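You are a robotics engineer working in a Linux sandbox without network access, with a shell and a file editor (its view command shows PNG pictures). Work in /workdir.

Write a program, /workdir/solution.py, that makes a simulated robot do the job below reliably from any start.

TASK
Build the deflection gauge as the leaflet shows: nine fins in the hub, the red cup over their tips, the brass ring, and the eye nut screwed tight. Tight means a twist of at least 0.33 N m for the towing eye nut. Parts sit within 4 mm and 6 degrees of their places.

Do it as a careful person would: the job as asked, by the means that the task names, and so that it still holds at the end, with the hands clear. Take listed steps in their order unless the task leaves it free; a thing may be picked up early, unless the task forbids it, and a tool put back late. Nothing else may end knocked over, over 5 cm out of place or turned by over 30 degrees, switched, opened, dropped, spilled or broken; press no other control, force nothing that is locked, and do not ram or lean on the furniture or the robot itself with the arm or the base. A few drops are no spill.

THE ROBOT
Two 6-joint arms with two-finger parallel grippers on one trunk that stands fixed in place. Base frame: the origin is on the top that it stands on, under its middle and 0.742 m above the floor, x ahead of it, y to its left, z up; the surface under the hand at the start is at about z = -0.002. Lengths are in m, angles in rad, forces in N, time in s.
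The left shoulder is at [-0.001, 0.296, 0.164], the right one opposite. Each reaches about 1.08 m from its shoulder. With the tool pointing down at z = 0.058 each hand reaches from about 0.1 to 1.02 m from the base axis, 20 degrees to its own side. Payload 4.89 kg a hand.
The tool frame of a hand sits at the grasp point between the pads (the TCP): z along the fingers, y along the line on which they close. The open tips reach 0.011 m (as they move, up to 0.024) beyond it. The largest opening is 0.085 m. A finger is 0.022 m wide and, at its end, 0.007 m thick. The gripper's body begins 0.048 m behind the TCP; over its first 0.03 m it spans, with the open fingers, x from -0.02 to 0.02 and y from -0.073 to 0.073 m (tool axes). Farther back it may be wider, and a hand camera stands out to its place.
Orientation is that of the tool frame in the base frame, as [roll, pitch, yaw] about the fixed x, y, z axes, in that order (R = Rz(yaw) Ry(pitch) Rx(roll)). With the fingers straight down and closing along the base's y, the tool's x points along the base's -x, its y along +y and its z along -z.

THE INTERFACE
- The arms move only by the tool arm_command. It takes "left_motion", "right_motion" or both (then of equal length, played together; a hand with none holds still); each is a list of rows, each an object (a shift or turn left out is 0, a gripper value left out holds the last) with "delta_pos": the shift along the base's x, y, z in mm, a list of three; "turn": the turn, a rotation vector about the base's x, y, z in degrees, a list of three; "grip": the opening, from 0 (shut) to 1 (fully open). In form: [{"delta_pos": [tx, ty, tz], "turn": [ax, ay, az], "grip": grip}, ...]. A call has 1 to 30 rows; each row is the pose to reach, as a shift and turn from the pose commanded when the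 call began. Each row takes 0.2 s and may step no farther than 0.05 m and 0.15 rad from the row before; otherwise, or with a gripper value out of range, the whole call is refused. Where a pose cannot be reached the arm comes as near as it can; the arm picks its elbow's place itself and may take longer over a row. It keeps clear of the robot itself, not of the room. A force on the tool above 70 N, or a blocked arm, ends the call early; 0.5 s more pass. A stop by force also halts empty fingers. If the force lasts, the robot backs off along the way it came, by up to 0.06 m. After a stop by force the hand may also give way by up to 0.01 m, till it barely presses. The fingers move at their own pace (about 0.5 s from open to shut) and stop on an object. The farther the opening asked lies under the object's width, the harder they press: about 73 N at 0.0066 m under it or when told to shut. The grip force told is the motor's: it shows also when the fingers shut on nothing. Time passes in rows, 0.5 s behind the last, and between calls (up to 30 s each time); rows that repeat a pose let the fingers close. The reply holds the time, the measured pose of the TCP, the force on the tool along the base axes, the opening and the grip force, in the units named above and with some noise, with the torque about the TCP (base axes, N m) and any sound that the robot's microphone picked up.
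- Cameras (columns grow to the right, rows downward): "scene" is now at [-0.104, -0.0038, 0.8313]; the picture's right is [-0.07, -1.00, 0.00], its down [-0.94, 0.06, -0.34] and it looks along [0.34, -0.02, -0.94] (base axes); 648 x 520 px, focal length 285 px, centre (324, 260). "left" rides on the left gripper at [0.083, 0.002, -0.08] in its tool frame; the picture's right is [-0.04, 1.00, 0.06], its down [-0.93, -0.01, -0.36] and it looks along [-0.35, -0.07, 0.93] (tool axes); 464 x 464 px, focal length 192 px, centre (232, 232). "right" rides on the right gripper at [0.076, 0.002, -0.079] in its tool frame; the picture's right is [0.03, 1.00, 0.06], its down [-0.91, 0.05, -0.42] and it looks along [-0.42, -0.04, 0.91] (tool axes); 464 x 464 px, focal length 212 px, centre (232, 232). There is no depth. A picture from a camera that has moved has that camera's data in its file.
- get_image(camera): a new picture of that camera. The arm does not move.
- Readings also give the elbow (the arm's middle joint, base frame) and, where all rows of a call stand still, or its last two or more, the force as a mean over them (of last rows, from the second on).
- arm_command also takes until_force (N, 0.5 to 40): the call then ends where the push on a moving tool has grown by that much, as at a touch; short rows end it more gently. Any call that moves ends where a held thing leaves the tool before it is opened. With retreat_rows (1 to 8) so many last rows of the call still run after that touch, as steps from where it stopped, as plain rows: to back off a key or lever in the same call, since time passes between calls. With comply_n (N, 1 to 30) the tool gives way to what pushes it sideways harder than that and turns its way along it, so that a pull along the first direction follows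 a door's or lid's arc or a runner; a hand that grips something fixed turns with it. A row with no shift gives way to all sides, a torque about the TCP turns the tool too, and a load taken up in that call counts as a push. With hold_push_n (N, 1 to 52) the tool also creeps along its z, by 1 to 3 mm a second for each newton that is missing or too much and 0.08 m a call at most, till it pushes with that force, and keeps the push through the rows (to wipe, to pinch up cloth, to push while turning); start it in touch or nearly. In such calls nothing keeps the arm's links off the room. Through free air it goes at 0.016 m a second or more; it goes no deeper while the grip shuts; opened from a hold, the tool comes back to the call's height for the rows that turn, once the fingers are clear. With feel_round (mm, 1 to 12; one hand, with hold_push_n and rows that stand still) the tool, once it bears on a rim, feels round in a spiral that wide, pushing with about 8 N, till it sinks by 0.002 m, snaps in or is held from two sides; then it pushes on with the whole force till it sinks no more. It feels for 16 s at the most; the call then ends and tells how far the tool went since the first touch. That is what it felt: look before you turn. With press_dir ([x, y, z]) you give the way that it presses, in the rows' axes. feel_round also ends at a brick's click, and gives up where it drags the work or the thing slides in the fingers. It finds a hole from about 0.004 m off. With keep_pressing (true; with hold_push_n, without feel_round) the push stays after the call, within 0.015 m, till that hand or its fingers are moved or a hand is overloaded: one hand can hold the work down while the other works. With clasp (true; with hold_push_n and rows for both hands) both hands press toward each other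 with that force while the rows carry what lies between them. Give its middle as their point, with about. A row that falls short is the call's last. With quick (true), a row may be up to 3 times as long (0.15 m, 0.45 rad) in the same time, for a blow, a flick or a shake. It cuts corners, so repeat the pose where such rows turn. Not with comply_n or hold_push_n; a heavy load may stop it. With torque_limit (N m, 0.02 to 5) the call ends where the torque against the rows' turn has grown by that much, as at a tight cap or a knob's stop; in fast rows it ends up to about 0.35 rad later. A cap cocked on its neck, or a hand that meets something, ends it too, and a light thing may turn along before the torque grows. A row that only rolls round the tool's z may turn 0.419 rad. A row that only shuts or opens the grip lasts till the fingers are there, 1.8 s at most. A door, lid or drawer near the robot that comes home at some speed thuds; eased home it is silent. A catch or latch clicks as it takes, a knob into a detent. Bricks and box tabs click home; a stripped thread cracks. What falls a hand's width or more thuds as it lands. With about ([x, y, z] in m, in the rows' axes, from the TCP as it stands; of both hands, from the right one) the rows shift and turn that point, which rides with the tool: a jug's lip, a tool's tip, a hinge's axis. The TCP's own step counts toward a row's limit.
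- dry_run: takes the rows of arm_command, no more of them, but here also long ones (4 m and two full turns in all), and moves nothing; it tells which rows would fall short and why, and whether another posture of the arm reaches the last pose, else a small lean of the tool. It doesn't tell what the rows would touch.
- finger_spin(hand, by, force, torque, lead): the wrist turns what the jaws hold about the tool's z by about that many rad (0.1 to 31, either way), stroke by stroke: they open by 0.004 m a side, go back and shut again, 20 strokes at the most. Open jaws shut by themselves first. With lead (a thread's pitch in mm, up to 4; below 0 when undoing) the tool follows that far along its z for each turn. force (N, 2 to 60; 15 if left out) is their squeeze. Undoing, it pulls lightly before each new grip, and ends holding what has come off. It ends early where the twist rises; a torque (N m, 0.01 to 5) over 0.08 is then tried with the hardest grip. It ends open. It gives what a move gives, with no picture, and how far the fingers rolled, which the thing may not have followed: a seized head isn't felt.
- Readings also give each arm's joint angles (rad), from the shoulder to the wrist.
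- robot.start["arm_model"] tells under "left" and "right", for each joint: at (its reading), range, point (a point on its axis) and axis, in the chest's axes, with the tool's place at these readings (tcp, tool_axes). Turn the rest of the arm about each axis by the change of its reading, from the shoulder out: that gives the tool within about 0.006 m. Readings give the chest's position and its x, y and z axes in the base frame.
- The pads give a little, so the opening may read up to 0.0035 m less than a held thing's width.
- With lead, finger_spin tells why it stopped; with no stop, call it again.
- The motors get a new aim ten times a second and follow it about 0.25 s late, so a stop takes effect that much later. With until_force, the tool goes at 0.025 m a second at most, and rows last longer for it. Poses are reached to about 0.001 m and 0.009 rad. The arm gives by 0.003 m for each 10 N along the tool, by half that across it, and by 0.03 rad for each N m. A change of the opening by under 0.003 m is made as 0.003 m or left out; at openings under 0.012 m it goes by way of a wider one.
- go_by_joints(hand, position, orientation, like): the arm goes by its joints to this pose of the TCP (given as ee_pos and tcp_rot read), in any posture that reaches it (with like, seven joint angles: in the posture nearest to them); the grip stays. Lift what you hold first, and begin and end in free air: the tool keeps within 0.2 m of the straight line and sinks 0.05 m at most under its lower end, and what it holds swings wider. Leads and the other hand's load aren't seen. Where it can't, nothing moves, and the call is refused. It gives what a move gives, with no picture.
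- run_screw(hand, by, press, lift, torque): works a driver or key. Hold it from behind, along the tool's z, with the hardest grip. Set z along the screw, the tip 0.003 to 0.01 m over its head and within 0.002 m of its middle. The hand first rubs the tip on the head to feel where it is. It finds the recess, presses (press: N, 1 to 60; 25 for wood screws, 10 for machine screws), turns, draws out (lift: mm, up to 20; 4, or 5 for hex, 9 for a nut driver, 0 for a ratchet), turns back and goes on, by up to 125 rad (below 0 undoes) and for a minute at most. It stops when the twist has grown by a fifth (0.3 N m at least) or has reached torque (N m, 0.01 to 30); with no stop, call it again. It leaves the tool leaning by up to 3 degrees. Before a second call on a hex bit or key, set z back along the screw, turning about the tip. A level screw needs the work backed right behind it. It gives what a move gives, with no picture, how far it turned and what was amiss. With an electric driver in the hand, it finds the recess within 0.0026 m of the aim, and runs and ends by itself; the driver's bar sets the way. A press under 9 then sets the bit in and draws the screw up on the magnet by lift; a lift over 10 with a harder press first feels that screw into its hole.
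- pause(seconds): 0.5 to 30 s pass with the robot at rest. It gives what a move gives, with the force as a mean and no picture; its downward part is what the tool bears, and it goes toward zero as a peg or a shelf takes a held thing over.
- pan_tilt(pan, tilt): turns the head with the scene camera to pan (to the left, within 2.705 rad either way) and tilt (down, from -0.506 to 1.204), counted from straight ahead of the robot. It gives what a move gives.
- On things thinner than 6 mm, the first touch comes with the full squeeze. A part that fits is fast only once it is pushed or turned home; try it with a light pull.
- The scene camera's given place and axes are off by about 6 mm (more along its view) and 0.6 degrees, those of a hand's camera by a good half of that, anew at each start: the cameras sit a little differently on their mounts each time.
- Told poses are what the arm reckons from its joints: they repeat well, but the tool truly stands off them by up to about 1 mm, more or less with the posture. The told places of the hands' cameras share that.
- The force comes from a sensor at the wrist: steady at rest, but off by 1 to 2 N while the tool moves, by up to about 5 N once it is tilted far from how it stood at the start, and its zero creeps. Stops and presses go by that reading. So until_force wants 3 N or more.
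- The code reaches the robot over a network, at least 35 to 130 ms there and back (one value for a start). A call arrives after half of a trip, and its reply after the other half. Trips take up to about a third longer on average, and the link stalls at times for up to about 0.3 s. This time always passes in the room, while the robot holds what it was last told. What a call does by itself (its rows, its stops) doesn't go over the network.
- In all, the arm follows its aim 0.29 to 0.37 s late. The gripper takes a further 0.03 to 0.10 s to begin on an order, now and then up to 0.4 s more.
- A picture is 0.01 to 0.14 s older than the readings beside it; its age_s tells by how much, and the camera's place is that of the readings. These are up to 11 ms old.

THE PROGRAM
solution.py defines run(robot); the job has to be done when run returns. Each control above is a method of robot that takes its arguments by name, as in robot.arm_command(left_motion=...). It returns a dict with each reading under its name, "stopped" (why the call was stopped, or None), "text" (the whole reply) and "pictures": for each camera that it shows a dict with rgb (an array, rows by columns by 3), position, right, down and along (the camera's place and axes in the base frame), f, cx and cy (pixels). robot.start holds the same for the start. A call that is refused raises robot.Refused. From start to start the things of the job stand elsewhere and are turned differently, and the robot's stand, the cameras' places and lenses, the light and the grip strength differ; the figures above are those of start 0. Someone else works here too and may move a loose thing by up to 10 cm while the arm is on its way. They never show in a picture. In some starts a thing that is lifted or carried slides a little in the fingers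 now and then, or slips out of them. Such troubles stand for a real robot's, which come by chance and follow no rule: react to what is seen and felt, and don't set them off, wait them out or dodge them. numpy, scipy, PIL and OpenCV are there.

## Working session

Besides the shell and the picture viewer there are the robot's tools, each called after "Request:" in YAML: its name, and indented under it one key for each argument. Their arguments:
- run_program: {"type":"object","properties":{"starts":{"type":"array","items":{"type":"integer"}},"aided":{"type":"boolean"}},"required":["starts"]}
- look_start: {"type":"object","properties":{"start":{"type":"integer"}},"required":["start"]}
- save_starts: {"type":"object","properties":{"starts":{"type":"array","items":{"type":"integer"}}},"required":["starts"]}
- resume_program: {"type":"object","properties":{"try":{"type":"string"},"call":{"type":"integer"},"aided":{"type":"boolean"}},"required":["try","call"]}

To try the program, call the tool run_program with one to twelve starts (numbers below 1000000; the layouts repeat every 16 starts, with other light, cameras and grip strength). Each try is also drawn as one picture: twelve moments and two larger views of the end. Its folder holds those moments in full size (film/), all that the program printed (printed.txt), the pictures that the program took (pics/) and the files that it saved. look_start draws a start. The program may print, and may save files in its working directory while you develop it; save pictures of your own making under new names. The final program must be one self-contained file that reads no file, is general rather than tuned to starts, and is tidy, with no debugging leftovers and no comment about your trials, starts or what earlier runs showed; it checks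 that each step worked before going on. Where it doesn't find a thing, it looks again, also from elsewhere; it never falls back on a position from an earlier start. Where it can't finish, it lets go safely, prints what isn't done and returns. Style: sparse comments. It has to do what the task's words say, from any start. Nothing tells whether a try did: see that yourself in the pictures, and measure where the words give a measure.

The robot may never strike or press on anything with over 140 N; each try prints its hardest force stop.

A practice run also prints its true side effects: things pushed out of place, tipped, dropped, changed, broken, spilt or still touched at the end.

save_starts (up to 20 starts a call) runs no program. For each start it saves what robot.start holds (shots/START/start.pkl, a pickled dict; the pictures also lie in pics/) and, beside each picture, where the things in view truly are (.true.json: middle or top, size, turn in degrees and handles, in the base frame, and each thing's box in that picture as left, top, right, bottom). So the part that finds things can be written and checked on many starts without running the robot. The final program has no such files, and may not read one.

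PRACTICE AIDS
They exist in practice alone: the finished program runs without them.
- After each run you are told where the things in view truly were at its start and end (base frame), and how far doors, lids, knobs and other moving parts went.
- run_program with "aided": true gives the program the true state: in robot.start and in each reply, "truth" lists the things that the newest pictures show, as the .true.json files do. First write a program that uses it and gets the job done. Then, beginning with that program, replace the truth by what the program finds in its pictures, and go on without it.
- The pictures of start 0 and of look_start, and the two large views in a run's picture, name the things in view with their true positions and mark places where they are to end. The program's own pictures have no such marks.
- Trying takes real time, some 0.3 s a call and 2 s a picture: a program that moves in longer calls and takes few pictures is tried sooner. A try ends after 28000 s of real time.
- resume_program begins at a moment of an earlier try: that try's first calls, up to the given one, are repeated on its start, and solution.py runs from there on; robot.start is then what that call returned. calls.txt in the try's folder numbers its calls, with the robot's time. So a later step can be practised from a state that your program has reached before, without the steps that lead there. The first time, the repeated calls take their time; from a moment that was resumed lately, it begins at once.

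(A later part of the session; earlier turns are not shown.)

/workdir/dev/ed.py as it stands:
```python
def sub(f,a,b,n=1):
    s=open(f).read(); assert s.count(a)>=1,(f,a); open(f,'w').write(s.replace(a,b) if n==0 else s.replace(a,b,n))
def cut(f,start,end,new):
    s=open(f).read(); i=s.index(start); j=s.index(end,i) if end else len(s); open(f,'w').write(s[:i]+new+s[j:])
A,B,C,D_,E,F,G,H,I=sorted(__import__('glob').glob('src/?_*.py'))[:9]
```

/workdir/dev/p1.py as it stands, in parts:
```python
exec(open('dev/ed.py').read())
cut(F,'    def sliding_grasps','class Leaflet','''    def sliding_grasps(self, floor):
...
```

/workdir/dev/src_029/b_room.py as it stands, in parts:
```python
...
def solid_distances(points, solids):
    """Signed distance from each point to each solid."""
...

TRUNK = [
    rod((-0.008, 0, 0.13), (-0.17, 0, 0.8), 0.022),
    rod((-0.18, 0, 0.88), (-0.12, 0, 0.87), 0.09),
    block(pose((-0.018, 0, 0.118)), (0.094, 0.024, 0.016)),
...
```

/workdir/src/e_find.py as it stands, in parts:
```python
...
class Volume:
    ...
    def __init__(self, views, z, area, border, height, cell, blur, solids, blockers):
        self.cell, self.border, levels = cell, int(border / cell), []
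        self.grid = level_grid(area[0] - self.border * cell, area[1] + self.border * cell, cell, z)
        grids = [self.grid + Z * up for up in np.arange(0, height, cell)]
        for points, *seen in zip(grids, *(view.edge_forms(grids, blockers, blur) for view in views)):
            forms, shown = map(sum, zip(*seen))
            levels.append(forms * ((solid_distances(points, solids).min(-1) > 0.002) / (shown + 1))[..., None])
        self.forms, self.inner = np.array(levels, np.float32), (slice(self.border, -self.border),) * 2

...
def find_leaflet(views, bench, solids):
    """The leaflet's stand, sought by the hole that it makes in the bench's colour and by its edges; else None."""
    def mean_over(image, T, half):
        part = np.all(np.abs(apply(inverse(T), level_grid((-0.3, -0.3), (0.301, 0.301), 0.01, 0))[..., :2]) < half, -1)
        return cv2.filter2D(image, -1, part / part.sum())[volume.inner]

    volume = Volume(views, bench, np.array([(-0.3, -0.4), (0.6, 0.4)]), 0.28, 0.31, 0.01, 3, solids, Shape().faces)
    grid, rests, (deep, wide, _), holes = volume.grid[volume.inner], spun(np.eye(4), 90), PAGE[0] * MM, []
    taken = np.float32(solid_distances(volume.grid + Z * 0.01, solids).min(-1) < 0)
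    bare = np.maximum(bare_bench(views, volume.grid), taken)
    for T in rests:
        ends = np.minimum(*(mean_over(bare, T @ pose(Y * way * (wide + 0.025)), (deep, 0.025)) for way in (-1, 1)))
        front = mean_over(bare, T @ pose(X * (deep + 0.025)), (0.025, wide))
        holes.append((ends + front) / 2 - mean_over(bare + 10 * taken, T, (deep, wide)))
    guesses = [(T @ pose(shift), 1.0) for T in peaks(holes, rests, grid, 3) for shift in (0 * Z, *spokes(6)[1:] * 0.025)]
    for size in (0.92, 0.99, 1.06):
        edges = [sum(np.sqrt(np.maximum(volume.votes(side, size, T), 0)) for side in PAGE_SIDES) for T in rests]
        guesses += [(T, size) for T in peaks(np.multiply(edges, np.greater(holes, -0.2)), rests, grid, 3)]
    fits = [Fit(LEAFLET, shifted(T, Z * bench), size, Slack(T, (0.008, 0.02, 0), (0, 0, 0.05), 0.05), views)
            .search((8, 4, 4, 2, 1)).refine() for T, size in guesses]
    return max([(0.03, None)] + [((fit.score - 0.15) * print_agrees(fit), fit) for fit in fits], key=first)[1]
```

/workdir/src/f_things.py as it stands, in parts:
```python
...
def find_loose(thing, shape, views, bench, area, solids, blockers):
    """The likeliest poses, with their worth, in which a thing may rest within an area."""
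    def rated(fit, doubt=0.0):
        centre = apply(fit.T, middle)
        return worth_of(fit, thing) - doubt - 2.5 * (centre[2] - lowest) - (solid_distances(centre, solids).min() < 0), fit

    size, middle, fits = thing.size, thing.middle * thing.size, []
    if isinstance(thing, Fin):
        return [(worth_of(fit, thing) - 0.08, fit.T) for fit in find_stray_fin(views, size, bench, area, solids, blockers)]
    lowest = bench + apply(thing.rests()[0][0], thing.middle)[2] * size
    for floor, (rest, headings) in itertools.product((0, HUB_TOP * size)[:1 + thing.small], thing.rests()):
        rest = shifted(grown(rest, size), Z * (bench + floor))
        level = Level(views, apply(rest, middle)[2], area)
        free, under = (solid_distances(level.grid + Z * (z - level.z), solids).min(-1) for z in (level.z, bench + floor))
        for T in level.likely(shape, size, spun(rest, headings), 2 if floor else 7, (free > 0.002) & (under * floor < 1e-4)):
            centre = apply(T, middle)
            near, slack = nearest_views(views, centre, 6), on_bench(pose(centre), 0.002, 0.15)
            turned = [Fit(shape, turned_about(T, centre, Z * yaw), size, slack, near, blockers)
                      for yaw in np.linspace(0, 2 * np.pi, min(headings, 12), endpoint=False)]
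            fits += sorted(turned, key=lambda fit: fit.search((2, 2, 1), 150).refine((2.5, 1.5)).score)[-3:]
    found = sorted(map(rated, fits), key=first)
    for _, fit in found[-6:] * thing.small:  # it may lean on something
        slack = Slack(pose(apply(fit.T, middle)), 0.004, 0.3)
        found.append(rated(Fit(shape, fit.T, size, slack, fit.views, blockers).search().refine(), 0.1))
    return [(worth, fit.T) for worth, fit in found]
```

Request:
run_program:
  starts: [57,58,59,61,62,63,64,65,66,67,68,69]
  aided: true

```text
start 57: the program ran to its end; ended at 1567 s after 614 calls; force stops 0; side effects: none; picture: runs/032_start57/film.png
truly, at the start (base frame, m): gauge hub and shaft middle [0.113, 0.0, 0.096], turned 178.0 degrees; gauge fin middle [0.246, -0.368, 0.079], turned 178.0 degrees; gauge fin middle [0.247, -0.328, 0.079], turned 178.0 degrees; gauge fin middle [0.248, -0.288, 0.079], turned 178.0 degrees; gauge fin middle [0.249, -0.248, 0.079], turned 178.0 degrees; gauge fin middle [0.25, -0.207, 0.079], turned -179.0 degrees; gauge fin middle [0.198, 0.042, 0.079], turned -172.0 degrees; gauge fin middle [0.193, 0.082, 0.079], turned -172.0 degrees; gauge fin middle [0.187, 0.121, 0.079], turned -172.0 degrees; gauge fin middle [0.182, 0.161, 0.079], turned -172.0 degrees; red fin cup middle [0.011, 0.207, 0.012], turned 173.0 degrees; brass thrust ring middle [-0.022, -0.152, 0.003], turned 87.0 degrees; duct tape middle [0.581, -0.453, 0.023], turned -69.0 degrees; leaflet middle [0.481, -0.038, 0.132], turned -94.0 degrees; lid middle [0.625, -0.853, 0.15], turned -71.0 degrees; penetrating oil can middle [0.625, -0.853, 0.078], turned -71.0 degrees
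truly, at the end (base frame, m): gauge hub and shaft middle [0.273, -0.128, 0.096], turned 175.0 degrees; gauge fin middle [0.275, -0.088, 0.079], turned 85.0 degrees; gauge fin middle [0.302, -0.099, 0.079], turned 44.0 degrees; gauge fin middle [0.313, -0.125, 0.079], turned 5.0 degrees; gauge fin middle [0.306, -0.152, 0.079], turned -35.0 degrees; gauge fin middle [0.235, -0.145, 0.079], turned -155.0 degrees; gauge fin middle [0.249, -0.094, 0.079], turned 125.0 degrees; gauge fin middle [0.233, -0.117, 0.079], turned 165.0 degrees; gauge fin middle [0.255, -0.165, 0.079], turned -115.0 degrees; gauge fin middle [0.284, -0.168, 0.079], turned -73.0 degrees; red fin cup middle [0.273, -0.128, 0.158], turned 105.0 degrees; brass thrust ring middle [0.272, -0.128, 0.177], turned 70.0 degrees; towing eye nut middle [0.273, -0.128, 0.21], turned -86.0 degrees; leaflet middle [0.481, -0.038, 0.132], turned -94.0 degrees; wooden fin holder middle [0.262, -0.288, 0.013], turned 88.0 degrees
Trouble: INJECT 261
Trouble: the red cup slipped out of the fingers.
Trouble: the red cup is no longer where it was.
Trouble: INJECT 334
Trouble: the brass ring slipped out of the fingers.
Trouble: the eye nut was missed by the fingers.
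Trouble: the eye nut had to be slid into the open.
Trouble: INJECT 457
Trouble: the eye nut slipped out of the fingers.
Trouble: the hub had to make way for the eye nut.
 606 1551.2 DONE

start 58: the program ran to its end; ended at 1543 s after 660 calls; force stops 0; side effects: none; picture: runs/032_start58/film.png
truly, at the start (base frame, m): 
truly, at the end (base frame, m): gauge hub and shaft middle [0.192, -0.012, 0.1], turned 55.0 degrees; gauge fin middle [0.228, -0.038, 0.082], turned -36.0 degrees; gauge fin middle [0.203, -0.055, 0.082], turned -77.0 degrees; gauge fin middle [0.15, 0.0, 0.082], turned 164.0 degrees; gauge fin middle [0.197, 0.032, 0.082], turned 84.0 degrees; gauge fin middle [0.223, 0.019, 0.082], turned 47.0 degrees; gauge fin middle [0.168, 0.025, 0.082], turned 124.0 degrees; gauge fin middle [0.152, -0.031, 0.082], turned -155.0 degrees; gauge fin middle [0.173, -0.052, 0.082], turned -116.0 degrees; gauge fin middle [0.237, -0.009, 0.082], turned 3.0 degrees; red fin cup middle [0.193, -0.013, 0.167], turned -102.0 degrees; brass thrust ring middle [0.193, -0.013, 0.188], turned -8.0 degrees; towing eye nut middle [0.192, -0.012, 0.224], turned -134.0 degrees; leaflet middle [0.464, -0.061, 0.13], turned -95.0 degrees; wooden fin holder middle [0.25, 0.169, 0.011], turned -98.0 degrees
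Trouble: INJECT 247
Trouble: the red cup slipped out of the fingers.
Trouble: INJECT 298
Trouble: the brass ring slipped out of the fingers.
Trouble: the brass ring was missed by the fingers.
Trouble: the brass ring was missed by the fingers.
Trouble: the brass ring was missed by the fingers.
Trouble: the brass ring was missed by the fingers.
Trouble: the brass ring was missed by the fingers.
Trouble: the brass ring was missed by the fingers.
Trouble: the brass ring was missed by the fingers.
Trouble: INJECT 529
Trouble: the eye nut slipped out of the fingers.
 652 1527.8 DONE

start 59: the program ran to its end; ended at 1356 s after 589 calls; force stops 0; side effects: none; picture: runs/032_start59/film.png
truly, at the start (base frame, m): 
truly, at the end (base frame, m): gauge hub and shaft middle [0.182, 0.043, 0.094], turned 59.0 degrees; gauge fin middle [0.196, 0.005, 0.077], turned -68.0 degrees; gauge fin middle [0.146, 0.023, 0.077], turned -151.0 degrees; gauge fin middle [0.167, 0.005, 0.077], turned -111.0 degrees; gauge fin middle [0.142, 0.05, 0.077], turned 170.0 degrees; gauge fin middle [0.156, 0.074, 0.077], turned 129.0 degrees; gauge fin middle [0.217, 0.022, 0.077], turned -31.0 degrees; gauge fin middle [0.222, 0.049, 0.077], turned 10.0 degrees; gauge fin middle [0.209, 0.073, 0.077], turned 49.0 degrees; gauge fin middle [0.183, 0.083, 0.077], turned 89.0 degrees; red fin cup middle [0.182, 0.042, 0.155], turned 76.0 degrees; brass thrust ring middle [0.181, 0.043, 0.174], turned -157.0 degrees; towing eye nut middle [0.182, 0.043, 0.207], turned 26.0 degrees; leaflet middle [0.456, 0.031, 0.14], turned -87.0 degrees; wooden fin holder middle [0.179, -0.168, 0.012], turned -93.0 degrees
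Trouble: the fin slipped out of the fingers.
Trouble: INJECT 305
Trouble: the red cup slipped out of the fingers.
Trouble: INJECT 357
Trouble: the brass ring slipped out of the fingers.
Trouble: the brass ring was missed by the fingers.
Trouble: INJECT 432
Trouble: the eye nut slipped out of the fingers.
 581 1341.2 DONE

start 61: the program ran to its end; ended at 1434 s after 629 calls; force stops 0; side effects: none; picture: runs/032_start61/film.png
truly, at the start (base frame, m): gauge hub and shaft middle [0.214, 0.124, 0.091], turned -102.0 degrees; gauge fin middle [0.253, -0.212, 0.075], turned -129.0 degrees; gauge fin middle [0.232, -0.185, 0.075], turned -129.0 degrees; gauge fin middle [0.196, -0.167, 0.075], turned -129.0 degrees; gauge fin middle [0.166, -0.143, 0.075], turned -129.0 degrees; gauge fin middle [0.135, -0.118, 0.075], turned -129.0 degrees; gauge fin middle [0.029, 0.085, 0.075], turned 166.0 degrees; gauge fin middle [0.038, 0.123, 0.075], turned 166.0 degrees; gauge fin middle [0.047, 0.161, 0.075], turned 166.0 degrees; gauge fin middle [0.056, 0.199, 0.075], turned 166.0 degrees; red fin cup middle [0.164, -0.035, 0.01], turned 22.0 degrees; brass thrust ring middle [0.179, 0.286, 0.001], turned 159.0 degrees; towing eye nut middle [0.319, 0.195, 0.005], turned 67.0 degrees
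truly, at the end (base frame, m): gauge hub and shaft middle [0.201, 0.111, 0.091], turned -103.0 degrees; gauge fin middle [0.241, 0.114, 0.075], turned 6.0 degrees; gauge fin middle [0.229, 0.139, 0.075], turned 47.0 degrees; gauge fin middle [0.211, 0.072, 0.075], turned -75.0 degrees; gauge fin middle [0.184, 0.074, 0.075], turned -115.0 degrees; gauge fin middle [0.234, 0.089, 0.075], turned -32.0 degrees; gauge fin middle [0.204, 0.15, 0.075], turned 85.0 degrees; gauge fin middle [0.162, 0.121, 0.075], turned 166.0 degrees; gauge fin middle [0.165, 0.094, 0.075], turned -155.0 degrees; gauge fin middle [0.178, 0.143, 0.075], turned 125.0 degrees; red fin cup middle [0.201, 0.11, 0.151], turned 31.0 degrees; brass thrust ring middle [0.201, 0.11, 0.169], turned 164.0 degrees; towing eye nut middle [0.201, 0.111, 0.202], turned -85.0 degrees; wooden fin holder middle [0.056, 0.139, 0.011], turned 76.0 degrees; wooden fin holder middle [0.206, -0.147, 0.011], turned 142.0 degrees
Trouble: the fin is no longer where it was.
Trouble: INJECT 377
Trouble: the red cup slipped out of the fingers.
Trouble: INJECT 428
Trouble: the brass ring slipped out of the fingers.
Trouble: the brass ring was missed by the fingers.
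Trouble: INJECT 501
Trouble: the eye nut slipped out of the fingers.
 620 1417.4 DONE

start 62: the program ran to its end; ended at 1460 s after 641 calls; force stops 0; side effects: none; picture: runs/032_start62/film.png
truly, at the start (base frame, m): gauge hub and shaft middle [0.184, 0.007, 0.099], turned 113.0 degrees; gauge fin middle [0.179, 0.326, 0.081], turned -9.0 degrees; gauge fin middle [0.172, 0.283, 0.081], turned -9.0 degrees; gauge fin middle [0.159, 0.198, 0.081], turned -9.0 degrees; gauge fin middle [0.152, 0.155, 0.081], turned -9.0 degrees; gauge fin middle [0.254, -0.201, 0.081], turned -7.0 degrees; gauge fin middle [0.249, -0.244, 0.081], turned -7.0 degrees; gauge fin middle [0.244, -0.287, 0.081], turned -7.0 degrees; red fin cup middle [-0.045, 0.213, 0.009], turned 0.0 degrees; leaflet middle [0.421, 0.042, 0.134], turned -93.0 degrees; duct tape middle [0.527, -0.451, 0.016], turned -111.0 degrees; wooden fin holder middle [0.231, -0.264, 0.01], turned -97.0 degrees
truly, at the end (base frame, m): gauge hub and shaft middle [0.19, 0.01, 0.099], turned 111.0 degrees; gauge fin middle [0.183, -0.033, 0.081], turned -100.0 degrees; gauge fin middle [0.156, -0.018, 0.081], turned -140.0 degrees; gauge fin middle [0.146, 0.01, 0.081], turned -180.0 degrees; gauge fin middle [0.183, 0.054, 0.081], turned 100.0 degrees; gauge fin middle [0.213, 0.049, 0.081], turned 59.0 degrees; gauge fin middle [0.232, 0.025, 0.081], turned 19.0 degrees; gauge fin middle [0.156, 0.039, 0.081], turned 140.0 degrees; gauge fin middle [0.232, -0.005, 0.081], turned -19.0 degrees; gauge fin middle [0.213, -0.028, 0.081], turned -58.0 degrees; red fin cup middle [0.19, 0.01, 0.166], turned -28.0 degrees; brass thrust ring middle [0.19, 0.01, 0.186], turned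 -53.0 degrees; towing eye nut middle [0.19, 0.01, 0.222], turned -148.0 degrees; leaflet middle [0.421, 0.042, 0.134], turned -93.0 degrees; wooden fin holder middle [0.231, -0.264, 0.01], turned -97.0 degrees
Trouble: the fin slipped out of the fingers.
Trouble: the fin had to be slid into the open.
Trouble: INJECT 402
Trouble: the red cup slipped out of the fingers.
Trouble: INJECT 438
Trouble: the brass ring slipped out of the fingers.
Trouble: INJECT 495
Trouble: the eye nut slipped out of the fingers.
 632 1444.2 DONE

start 63: the program ran to its end; ended at 1191 s after 526 calls; force stops 0; side effects: none; picture: runs/032_start63/film.png
truly, at the start (base frame, m): 
truly, at the end (base frame, m): gauge hub and shaft middle [0.178, 0.023, 0.091], turned 159.0 degrees; gauge fin middle [0.177, -0.017, 0.075], turned -91.0 degrees; gauge fin middle [0.202, -0.008, 0.075], turned -52.0 degrees; gauge fin middle [0.138, 0.017, 0.075], turned -172.0 degrees; gauge fin middle [0.151, -0.007, 0.075], turned -132.0 degrees; gauge fin middle [0.144, 0.043, 0.075], turned 148.0 degrees; gauge fin middle [0.217, 0.015, 0.075], turned -12.0 degrees; gauge fin middle [0.212, 0.041, 0.075], turned 28.0 degrees; gauge fin middle [0.165, 0.061, 0.075], turned 108.0 degrees; gauge fin middle [0.191, 0.059, 0.075], turned 70.0 degrees; red fin cup middle [0.178, 0.023, 0.151], turned 149.0 degrees; brass thrust ring middle [0.178, 0.023, 0.169], turned 13.0 degrees; towing eye nut middle [0.178, 0.023, 0.201], turned -81.0 degrees; leaflet middle [0.44, -0.086, 0.133], turned -91.0 degrees; wooden fin holder middle [0.195, 0.298, 0.011], turned -92.0 degrees
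Trouble: INJECT 302
Trouble: the red cup slipped out of the fingers.
Trouble: INJECT 347
Trouble: the brass ring slipped out of the fingers.
Trouble: INJECT 385
Trouble: the eye nut slipped out of the fingers.
 518 1176.2 DONE

start 64: the program ran to its end; ended at 1109 s after 466 calls; force stops 0; side effects: none; picture: runs/032_start64/film.png
truly, at the start (base frame, m): gauge hub and shaft middle [0.189, 0.033, 0.104], turned -23.0 degrees; gauge fin middle [0.247, 0.32, 0.086], turned 0.0 degrees; gauge fin middle [0.247, 0.277, 0.086], turned 0.0 degrees; gauge fin middle [0.247, 0.233, 0.086], turned 0.0 degrees; gauge fin middle [0.247, 0.19, 0.086], turned 3.0 degrees; gauge fin middle [0.247, 0.146, 0.086], turned 0.0 degrees; gauge fin middle [0.289, -0.121, 0.086], turned 5.0 degrees; gauge fin middle [0.293, -0.164, 0.086], turned 5.0 degrees; gauge fin middle [0.297, -0.208, 0.086], turned 5.0 degrees; gauge fin middle [0.301, -0.251, 0.086], turned 5.0 degrees; red fin cup middle [0.03, 0.274, 0.014], turned 112.0 degrees; towing eye nut middle [0.305, -0.371, 0.008], turned 132.0 degrees; duct tape middle [0.637, -0.437, 0.021], turned 59.0 degrees; leaflet middle [0.476, -0.035, 0.127], turned -85.0 degrees; lid middle [0.669, -0.814, 0.146], turned -69.0 degrees; penetrating oil can middle [0.669, -0.814, 0.076], turned -69.0 degrees
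truly, at the end (base frame, m): gauge hub and shaft middle [0.187, 0.034, 0.104], turned -27.0 degrees; gauge fin middle [0.147, 0.017, 0.086], turned -157.0 degrees; gauge fin middle [0.167, -0.005, 0.086], turned -117.0 degrees; gauge fin middle [0.145, 0.048, 0.086], turned 162.0 degrees; gauge fin middle [0.193, 0.079, 0.086], turned 83.0 degrees; gauge fin middle [0.219, 0.065, 0.086], turned 45.0 degrees; gauge fin middle [0.163, 0.072, 0.086], turned 123.0 degrees; gauge fin middle [0.197, -0.01, 0.086], turned -78.0 degrees; gauge fin middle [0.232, 0.036, 0.086], turned 2.0 degrees; gauge fin middle [0.223, 0.007, 0.086], turned -38.0 degrees; red fin cup middle [0.188, 0.034, 0.172], turned 87.0 degrees; brass thrust ring middle [0.188, 0.034, 0.192], turned 42.0 degrees; towing eye nut middle [0.187, 0.034, 0.228], turned 128.0 degrees; wooden fin holder middle [0.232, 0.233, 0.015], turned -90.0 degrees; leaflet middle [0.476, -0.035, 0.127], turned -85.0 degrees
Trouble: INJECT 233
Trouble: the red cup slipped out of the fingers.
Trouble: INJECT 282
Trouble: the brass ring slipped out of the fingers.
Trouble: the eye nut has shifted.
Trouble: INJECT 340
Trouble: the eye nut slipped out of the fingers.
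 458 1094.4 DONE

start 65: the program did not end by itself; ended at 60 s after 32 calls; force stops 0; side effects: none; picture: runs/032_start65/film.png
truly, at the start (base frame, m): gauge hub and shaft middle [0.158, 0.007, 0.104], turned 157.0 degrees; gauge fin middle [0.186, 0.372, 0.086], turned 5.0 degrees; gauge fin middle [0.19, 0.328, 0.086], turned 5.0 degrees; gauge fin middle [0.195, 0.283, 0.086], turned 5.0 degrees; gauge fin middle [0.199, 0.239, 0.086], turned 5.0 degrees; gauge fin middle [0.203, 0.195, 0.086], turned 5.0 degrees; gauge fin middle [0.176, -0.123, 0.086], turned 15.0 degrees; gauge fin middle [0.188, -0.166, 0.086], turned 15.0 degrees; gauge fin middle [0.199, -0.21, 0.086], turned 15.0 degrees; gauge fin middle [0.21, -0.253, 0.086], turned 15.0 degrees; red fin cup middle [0.03, 0.221, 0.012], turned -69.0 degrees; brass thrust ring middle [0.043, -0.23, 0.001], turned 119.0 degrees; towing eye nut middle [0.25, -0.312, 0.006], turned -153.0 degrees; duct tape middle [0.535, -0.386, 0.02], turned -65.0 degrees; leaflet middle [0.412, -0.036, 0.12], turned -87.0 degrees; wooden fin holder middle [0.178, -0.192, 0.013], turned -75.0 degrees
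truly, at the end (base frame, m): gauge hub and shaft middle [0.158, 0.007, 0.104], turned 157.0 degrees; gauge fin middle [0.186, 0.372, 0.086], turned 5.0 degrees; gauge fin middle [0.19, 0.328, 0.086], turned 5.0 degrees; gauge fin middle [0.195, 0.283, 0.086], turned 5.0 degrees; gauge fin middle [0.199, 0.239, 0.086], turned 5.0 degrees; gauge fin middle [0.203, 0.195, 0.086], turned 5.0 degrees; gauge fin middle [0.176, -0.123, 0.086], turned 15.0 degrees; gauge fin middle [0.188, -0.166, 0.086], turned 15.0 degrees; gauge fin middle [0.199, -0.21, 0.086], turned 15.0 degrees; gauge fin middle [0.21, -0.253, 0.086], turned 15.0 degrees; red fin cup middle [0.03, 0.221, 0.012], turned -69.0 degrees; brass thrust ring middle [0.043, -0.23, 0.001], turned 119.0 degrees; towing eye nut middle [0.25, -0.312, 0.006], turned -153.0 degrees; leaflet middle [0.412, -0.036, 0.12], turned -87.0 degrees; wooden fin holder middle [0.178, -0.192, 0.013], turned -75.0 degrees; wooden fin holder middle [0.179, 0.282, 0.013], turned -85.0 degrees

start 66: the program did not end by itself; ended at 60 s after 32 calls; force stops 0; side effects: none; picture: runs/032_start66/film.png
truly, at the start (base frame, m): gauge hub and shaft middle [0.193, 0.017, 0.097], turned -164.0 degrees; gauge fin middle [0.161, 0.319, 0.08], turned 1.0 degrees; gauge fin middle [0.164, 0.278, 0.08], turned 3.0 degrees; gauge fin middle [0.166, 0.237, 0.08], turned 3.0 degrees; gauge fin middle [0.168, 0.196, 0.08], turned 3.0 degrees; gauge fin middle [0.17, 0.155, 0.08], turned 3.0 degrees; gauge fin middle [0.28, -0.082, 0.08], turned -22.0 degrees; gauge fin middle [0.264, -0.12, 0.08], turned -22.0 degrees; gauge fin middle [0.248, -0.158, 0.08], turned -22.0 degrees; gauge fin middle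 [0.233, -0.196, 0.08], turned -22.0 degrees; red fin cup middle [0.038, 0.184, 0.012], turned 132.0 degrees; brass thrust ring middle [0.177, -0.247, 0.002], turned 150.0 degrees; towing eye nut middle [0.072, -0.204, 0.007], turned 5.0 degrees; leaflet middle [0.458, 0.05, 0.122], turned -71.0 degrees; duct tape middle [0.519, -0.526, 0.019], turned -109.0 degrees; wooden fin holder middle [0.243, -0.133, 0.013], turned -112.0 degrees
truly, at the end (base frame, m): gauge hub and shaft middle [0.193, 0.017, 0.097], turned -164.0 degrees; gauge fin middle [0.161, 0.319, 0.08], turned 1.0 degrees; gauge fin middle [0.164, 0.278, 0.08], turned 3.0 degrees; gauge fin middle [0.166, 0.237, 0.08], turned 3.0 degrees; gauge fin middle [0.168, 0.196, 0.08], turned 3.0 degrees; gauge fin middle [0.17, 0.155, 0.08], turned 3.0 degrees; gauge fin middle [0.28, -0.082, 0.08], turned -22.0 degrees; gauge fin middle [0.264, -0.12, 0.08], turned -22.0 degrees; gauge fin middle [0.248, -0.158, 0.08], turned -22.0 degrees; gauge fin middle [0.233, -0.196, 0.08], turned -22.0 degrees; red fin cup middle [0.038, 0.184, 0.012], turned 132.0 degrees; brass thrust ring middle [0.177, -0.247, 0.002], turned 150.0 degrees; towing eye nut middle [0.072, -0.204, 0.007], turned 5.0 degrees; wooden fin holder middle [0.243, -0.133, 0.013], turned -112.0 degrees; leaflet middle [0.458, 0.05, 0.122], turned -71.0 degrees; wooden fin holder middle [0.151, 0.237, 0.013], turned -87.0 degrees

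start 67: the program did not end by itself; ended at 62 s after 32 calls; force stops 0; side effects: none; picture: runs/032_start67/film.png
truly, at the start (base frame, m): gauge hub and shaft middle [0.148, 0.101, 0.094], turned 149.0 degrees; gauge fin middle [0.171, -0.162, 0.076], turned 167.0 degrees; gauge fin middle [0.181, -0.121, 0.076], turned 167.0 degrees; gauge fin middle [0.19, -0.08, 0.076], turned 167.0 degrees; gauge fin middle [0.2, -0.039, 0.076], turned 167.0 degrees; gauge fin middle [0.21, 0.002, 0.076], turned 164.0 degrees; gauge fin middle [0.204, 0.183, 0.076], turned 167.0 degrees; gauge fin middle [0.214, 0.224, 0.076], turned 167.0 degrees; gauge fin middle [0.223, 0.265, 0.076], turned 167.0 degrees; gauge fin middle [0.232, 0.306, 0.076], turned 167.0 degrees; red fin cup middle [0.015, 0.255, 0.006], turned -177.0 degrees; brass thrust ring middle [0.11, -0.229, -0.004], turned 70.0 degrees; towing eye nut middle [0.276, -0.224, 0.001], turned -34.0 degrees; leaflet middle [0.435, 0.053, 0.12], turned -93.0 degrees; enamel mug middle [0.579, 0.449, 0.029], turned -94.0 degrees; wooden fin holder middle [0.205, -0.083, 0.007], turned 77.0 degrees
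truly, at the end (base frame, m): gauge hub and shaft middle [0.148, 0.101, 0.094], turned 149.0 degrees; gauge fin middle [0.171, -0.162, 0.076], turned 167.0 degrees; gauge fin middle [0.181, -0.121, 0.076], turned 167.0 degrees; gauge fin middle [0.19, -0.08, 0.076], turned 167.0 degrees; gauge fin middle [0.2, -0.039, 0.076], turned 167.0 degrees; gauge fin middle [0.21, 0.002, 0.076], turned 164.0 degrees; gauge fin middle [0.204, 0.183, 0.076], turned 167.0 degrees; gauge fin middle [0.214, 0.224, 0.076], turned 167.0 degrees; gauge fin middle [0.223, 0.265, 0.076], turned 167.0 degrees; gauge fin middle [0.232, 0.306, 0.076], turned 167.0 degrees; red fin cup middle [0.015, 0.255, 0.006], turned -177.0 degrees; brass thrust ring middle [0.11, -0.229, -0.004], turned 70.0 degrees; towing eye nut middle [0.276, -0.224, 0.001], turned -34.0 degrees; wooden fin holder middle [0.205, -0.083, 0.007], turned 77.0 degrees; wooden fin holder middle [0.233, 0.241, 0.007], turned 77.0 degrees; leaflet middle [0.435, 0.053, 0.12], turned -93.0 degrees

start 68: the program did not end by itself; ended at 59 s after 32 calls; force stops 0; side effects: none; picture: runs/032_start68/film.png
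truly, at the start (base frame, m): gauge hub and shaft middle [0.13, 0.126, 0.088], turned 2.0 degrees; gauge fin middle [0.183, -0.15, 0.072], turned -140.0 degrees; gauge fin middle [0.158, -0.12, 0.072], turned -140.0 degrees; gauge fin middle [0.133, -0.091, 0.072], turned -140.0 degrees; gauge fin middle [0.107, -0.061, 0.072], turned -140.0 degrees; gauge fin middle [0.082, -0.032, 0.072], turned -140.0 degrees; gauge fin middle [0.202, 0.248, 0.072], turned 177.0 degrees; gauge fin middle [0.205, 0.286, 0.072], turned 177.0 degrees; gauge fin middle [0.207, 0.325, 0.072], turned 177.0 degrees; gauge fin middle [0.209, 0.364, 0.072], turned 177.0 degrees; red fin cup middle [0.092, 0.293, 0.007], turned -133.0 degrees; brass thrust ring middle [0.268, -0.088, -0.002], turned 0.0 degrees; towing eye nut middle [0.062, -0.241, 0.003], turned -142.0 degrees; leaflet middle [0.458, 0.065, 0.134], turned -96.0 degrees; wooden fin holder middle [0.22, 0.305, 0.008], turned 87.0 degrees; wooden fin holder middle [0.143, -0.082, 0.008], turned 130.0 degrees
truly, at the end (base frame, m): gauge hub and shaft middle [0.13, 0.126, 0.088], turned 2.0 degrees; gauge fin middle [0.183, -0.15, 0.072], turned -140.0 degrees; gauge fin middle [0.158, -0.12, 0.072], turned -140.0 degrees; gauge fin middle [0.133, -0.091, 0.072], turned -140.0 degrees; gauge fin middle [0.107, -0.061, 0.072], turned -140.0 degrees; gauge fin middle [0.082, -0.032, 0.072], turned -140.0 degrees; gauge fin middle [0.202, 0.248, 0.072], turned 177.0 degrees; gauge fin middle [0.205, 0.286, 0.072], turned 177.0 degrees; gauge fin middle [0.207, 0.325, 0.072], turned 177.0 degrees; gauge fin middle [0.209, 0.364, 0.072], turned 177.0 degrees; red fin cup middle [0.092, 0.293, 0.007], turned -133.0 degrees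; brass thrust ring middle [0.268, -0.088, -0.002], turned 0.0 degrees; towing eye nut middle [0.062, -0.241, 0.003], turned -142.0 degrees; leaflet middle [0.458, 0.065, 0.134], turned -96.0 degrees; wooden fin holder middle [0.143, -0.082, 0.008], turned 130.0 degrees; wooden fin holder middle [0.22, 0.305, 0.008], turned 87.0 degrees

start 69: the program ran to its end; ended at 1566 s after 650 calls; force stops 1, the hardest at 74 N; side effects: mandrel eye was turned back after it was tightened; picture: runs/032_start69/film.png
truly, at the start (base frame, m): gauge hub and shaft middle [0.126, -0.012, 0.098], turned -4.0 degrees; gauge fin middle [0.234, 0.257, 0.081], turned -6.0 degrees; gauge fin middle [0.23, 0.216, 0.081], turned -6.0 degrees; gauge fin middle [0.226, 0.175, 0.081], turned -6.0 degrees; gauge fin middle [0.222, 0.134, 0.081], turned -6.0 degrees; gauge fin middle [0.218, 0.093, 0.081], turned -6.0 degrees; gauge fin middle [0.153, -0.084, 0.081], turned -23.0 degrees; gauge fin middle [0.137, -0.122, 0.081], turned -23.0 degrees; gauge fin middle [0.121, -0.16, 0.081], turned -23.0 degrees; gauge fin middle [0.104, -0.197, 0.081], turned -23.0 degrees; brass thrust ring middle [-0.03, -0.181, 0.003], turned 76.0 degrees; towing eye nut middle [0.216, -0.098, 0.008], turned 10.0 degrees; leaflet middle [0.4, 0.074, 0.133], turned -86.0 degrees; duct tape middle [0.472, -0.435, 0.024], turned -68.0 degrees; penetrating oil can middle [0.585, -0.829, 0.079], turned -71.0 degrees
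truly, at the end (base frame, m): gauge hub and shaft middle [0.216, 0.041, 0.098], turned -8.0 degrees; gauge fin middle [0.24, 0.006, 0.081], turned -58.0 degrees; gauge fin middle [0.211, 0.0, 0.081], turned -98.0 degrees; gauge fin middle [0.184, 0.068, 0.081], turned 142.0 degrees; gauge fin middle [0.235, 0.079, 0.081], turned 62.0 degrees; gauge fin middle [0.256, 0.029, 0.081], turned -17.0 degrees; gauge fin middle [0.207, 0.082, 0.081], turned 102.0 degrees; gauge fin middle [0.174, 0.04, 0.081], turned -178.0 degrees; gauge fin middle [0.186, 0.012, 0.081], turned -138.0 degrees; red fin cup middle [0.215, 0.041, 0.161], turned 89.0 degrees; brass thrust ring middle [0.216, 0.041, 0.181], turned 46.0 degrees; towing eye nut middle [0.216, 0.041, 0.227], turned -173.0 degrees; enamel mug middle [0.407, 0.522, 0.035], turned -53.0 degrees; lid middle [0.585, -0.829, 0.152], turned -71.0 degrees; duct tape middle [0.472, -0.435, 0.024], turned -68.0 degrees
Trouble: INJECT 379
Trouble: the red cup slipped out of the fingers.
Trouble: INJECT 445
Trouble: the brass ring slipped out of the fingers.
Trouble: INJECT 520
Trouble: the eye nut slipped out of the fingers.
Trouble: the right arm was held up on its way.
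Trouble: the right arm was held up on its way.
Trouble: no hand can get at the eye nut.
Trouble: no hand can get at the eye nut.
Trouble: no hand can get at the eye nut.
Trouble: no hand can get at the eye nut.
Trouble: no hand can get at the eye nut.
Trouble: no hand can get at the eye nut.  645 1530.9 FAILED tightening the eye nut
```

```bash
cd /workdir; for s in 65 66 67 68; do echo == $s; ls runs/032_start$s; cat runs/032_start$s/printed.txt | tail -5; tail -2 runs/032_start$s/calls.txt | cut -c1-200; done; free -m; cat /sys/fs/cgroup/memory.max /sys/fs/cgroup/memory.events /sys/fs/cgroup/memory.peak 2>/dev/null; dmesg 2>/dev/null | tail -5
```

```text
== 65
calls.txt
film
film.png
pics
printed.txt
solution.py
31 60.3 s arm_command
32 60.4 s get_image
== 66
calls.txt
film
film.png
pics
printed.txt
solution.py
31 59.4 s arm_command
32 59.5 s get_image
== 67
calls.txt
film
film.png
pics
printed.txt
solution.py
31 61.5 s arm_command
32 61.7 s get_image
== 68
calls.txt
film
film.png
pics
printed.txt
solution.py
31 58.6 s arm_command
32 58.6 s get_image
               total        used        free      shared  buff/cache   available
Mem:            3984         335        3684          13         178        3649
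Swap:              0           0           0
```

```bash
cd /workdir && sed -n '/STEP tightening/,$p' runs/032_start69/log.txt | cut -c1-220 | head -90
```

```text
 491 1135.4 STEP tightening the eye nut cpu 206
 495 1141.2   sight eye nut True worth 0.84 pic 96 score 0.74 n 103 [-0.1  0.1 -0.8] [-0.3 -0.   0.1] TRUE-own [-0.2 -0.2  1.6] tilt 103/102
 498 1148.8  take left eye nut True cost 0.00 [ 0.2161 -0.104   0.0068] w 27.2/27.2 F [-0.2 -0.4 -1.1] 84.4
 502 1155.1   slid pic 97 score 0.55 n 90 [-2.1 -0.1  0.4] [ 0. -0.  0.] TRUE-own [-0.7 -0.4  1.4] tilt 54/54
 502 1155.1   hold left by left [-2.1  0.   0.4] [ 0. -0.  0.] TRUE-own [ 1.4 -0.4  1. ] tilt 54/54
 508 1167.2   sight eye nut True worth 0.49 pic 98 score 0.53 n 63 [ 1.1 -0.6 -0.1] [-0.5  0.1  0.5] TRUE-own [-0.2  0.1  0.7] tilt 54/54
 511 1174.5  take right eye nut True cost 0.00 [ 0.2453 -0.2132  0.222 ] w 9.6/9.6 F [1.3 0.2 3.5] 85.1
 520 1194.8 STEP drop eye nut [0.1916 0.031  0.2624]
Trouble: INJECT 520
Trouble: the eye nut slipped out of the fingers.
 524 1198.8    NOTE stopped in row 3 (right hand): the held thing left the tool; the commanded pose is now the measured one
Trouble: the right arm was held up on its way.
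 527 1202.5    NOTE stopped in row 14 (right hand): the force on the tool passed its limit at 74 N (the readings are from after the stop); the commanded pose is now the measured one
Trouble: the right arm was held up on its way.
 533 1216.1   look right [ 0.248  -0.1334  0.2262]
 536 1223.2   look right [0.2457 0.1946 0.227 ]
 540 1231.7   look right [ 0.0534 -0.0721  0.2266]
 540 1231.7   find eye nut worth 0.23 pic 101 [ 0.3461 -0.0201 -0.0001] TRUE-own [ 130.7  -82.7 -227.4] tilt 0/117
 545 1246.2   look right [0.1285 0.2207 0.2258]
 549 1255.6   look right [0.3471 0.0655 0.2743]
 549 1255.6   find eye nut worth 0.26 pic 103 [ 0.3436 -0.0153  0.0035] TRUE-own [ 192.4  -63.7 -179.9] tilt 0/99
 552 1266.6   look right [0.2235 0.1224 0.2267]
 555 1273.5   look right [0.0221 0.0278 0.2729]
 555 1273.5   find eye nut worth 0.18 pic 105 [0.2722 0.2396 0.0069] TRUE-own [258.2  46.  157.3] tilt 0/102
 559 1286.7   look right [ 0.1764 -0.1175  0.275 ]
 562 1290.8   look right [ 0.3259 -0.2858  0.2253]
 562 1290.8   find rack worth 0.22 pic 107 [0.0161 0.3112 0.0287] 
 562 1290.8   find eye nut worth 0.23 pic 107 [ 0.3419 -0.022   0.0068] TRUE-own [ 185.6  -67.3 -166.1] tilt 0/102
 565 1305.0   look right [ 0.1917 -0.2236  0.224 ]
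 569 1311.5   look right [ 0.1895 -0.0196  0.227 ]
 569 1311.5   find eye nut worth 0.13 pic 109 [0.204  0.0054 0.0638] TRUE-own [ -7.4 -35.5 169.8] tilt 0/0
 574 1327.2   look right [0.1279 0.2419 0.2736]
 577 1330.7   look right [-0.0032  0.1331  0.2242]
 577 1330.7   find eye nut worth 0.23 pic 111 [0.1238 0.494  0.0069] TRUE-own [ 196.  -453.5 -119.6] tilt 0/102
 579 1330.7    NOTE the right forearm leant on something, up to 5 N
 580 1342.2   look right [0.1491 0.2556 0.2253]
 582 1342.2    NOTE the right forearm leant on something, up to 4 N
 586 1356.3   look right [0.3841 0.3622 0.2737]
 586 1356.3   find eye nut worth 0.22 pic 113 [0.3051 0.2468 0.0069] TRUE-own [258.5  96.8 154.2] tilt 0/102
 591 1379.0   look left [ 0.0975 -0.1347  0.2228]
 594 1381.4   look left [ 0.0983 -0.1357  0.2234]
 594 1381.4   find eye nut worth 0.25 pic 115 [ 0.1216 -0.3329  0.0068] TRUE-own [ 191.7  373.6 -143.7] tilt 0/102
 594 1381.4   look left None
 599 1399.0   look right [ 0.2387 -0.1936  0.2268]
 603 1404.7   look right [ 0.3866 -0.3586  0.2726]
 603 1404.7   find eye nut worth 0.28 pic 117 [ 0.0862 -0.1519  0.0328] TRUE-own [ 37.6 231.4 201.9] tilt 0/0
 607 1425.2   look right [0.4694 0.3904 0.2732]
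 612 1435.9   look right [0.3281 0.2993 0.2267]
 612 1435.9   find eye nut worth 0.33 pic 119 [0.4012 0.5097 0.0069] TRUE-own [ 188.9 -487.5 -155.6] tilt 0/102
 617 1451.0   look right [0.3057 0.438  0.3087]
 620 1457.0   look right [0.337  0.3071 0.2512]
 620 1457.0   find eye nut worth 0.41 pic 121 [0.4452 0.5249 0.0057] TRUE-own [224.7  22.8 538.9] tilt 0/88
 622 1457.0    NOTE the left forearm leant on something, up to 4 N
 623 1468.0   look left [ 0.281  -0.1457  0.3265]
 625 1468.0    NOTE the left forearm leant on something, up to 5 N
 626 1472.0   look left [ 0.2808 -0.1467  0.3259]
 626 1472.0   find eye nut worth 0.25 pic 123 [ 0.3321 -0.141   0.0635] TRUE-own [-162.7  -96.6  174.1] tilt 7/0
 626 1472.0   look right None
 628 1472.0    NOTE the left forearm leant on something, up to 4 N
 633 1498.7   look left [0.348  0.5956 0.2689]
 636 1504.9   look left [0.2219 0.5153 0.2723]
 636 1504.9   find rack worth 0.29 pic 125 [0.2139 0.1916 0.0285] 
 636 1504.9   find eye nut worth 0.18 pic 125 [0.0858 0.6893 0.0328] TRUE-own [-561.3 -349.7  201.8] tilt 0/0
 642 1526.6   look right [ 0.3056 -0.4354  0.2259]
 645 1530.9   look right [ 0.3303 -0.6562  0.2733]
 645 1530.9   find eye nut worth 0.20 pic 127 [ 0.2601 -0.7159  0.007 ] TRUE-own [381.    7.4 699. ] tilt 0/102
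Trouble: no hand can get at the eye nut.
Trouble: no hand can get at the eye nut.
Trouble: no hand can get at the eye nut.
Trouble: no hand can get at the eye nut.
Trouble: no hand can get at the eye nut.
Trouble: no hand can get at the eye nut.
 645 1530.9 FAILED tightening the eye nut
```

View /workdir/runs/032_start69/film.png

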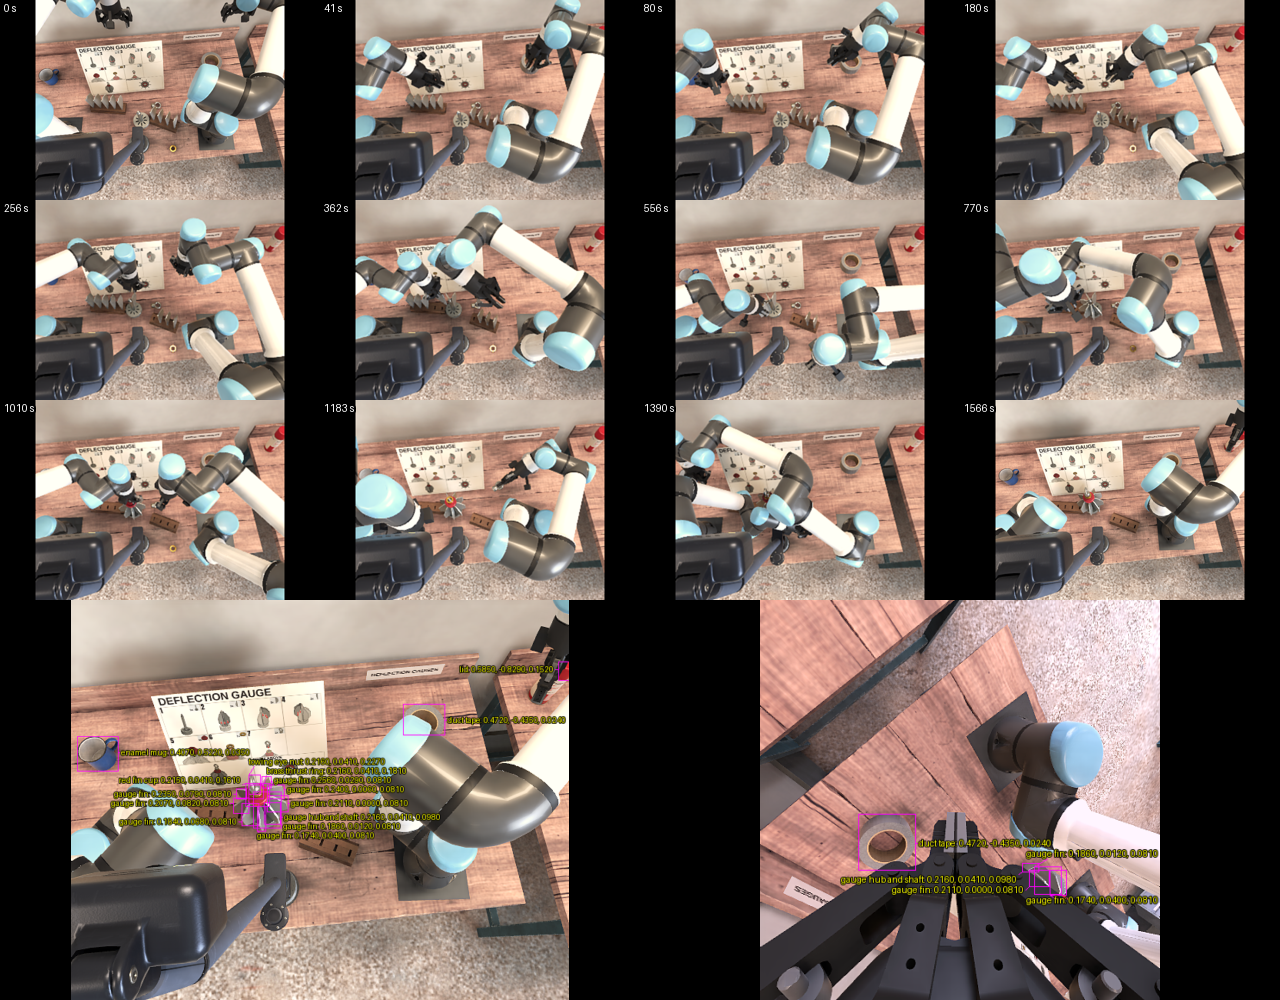

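```bash
cd /workdir && python - <<'EOF'
exec(open('dev/ed.py').read())
sub(B,'''

TRUNK = [''','''

def clearances(grid, solids):
    """Signed distance from each point of a grid to the nearest solid."""
    return np.array([solid_distances(row, solids).min(-1) for row in grid])


TRUNK = [''')
sub(F,'solid_distances(level.grid + Z * (z - level.z), solids).min(-1)','clearances(level.grid + Z * (z - level.z), solids)')
sub(E,'solid_distances(points, solids).min(-1) > 0.002','clearances(points, solids) > 0.002')
sub(E,'solid_distances(volume.grid + Z * 0.01, solids).min(-1)','clearances(volume.grid + Z * 0.01, solids)')
EOF
export OMP_NUM_THREADS=1 OPENBLAS_NUM_THREADS=1; python dev/mem.py; grep -c "leant on" runs/0[23]*/log.txt | grep -v ":0"
```

```text
imports 95 47792
views now 57 peak 74 MB  rss 189 anon 139088  maxrss 191 t 1
calibrate now 69 peak 168 MB  rss 235 anon 181040  maxrss 294 t 8
hub now 118 peak 124 MB  rss 248 anon 193740  maxrss 294 t 9
racks now 138 peak 219 MB  rss 268 anon 213928  maxrss 344 t 21
leaflet now 161 peak 262 MB  rss 291 anon 237612  maxrss 394 t 32
nut now 161 peak 206 MB  rss 336 anon 282972  maxrss 394 t 52
stray now 161 peak 232 MB  rss 291 anon 237636  maxrss 394 t 70
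runs/022_start24/log.txt:10
runs/025_start25/log.txt:3
runs/032_start58/log.txt:14
runs/032_start69/log.txt:5
```

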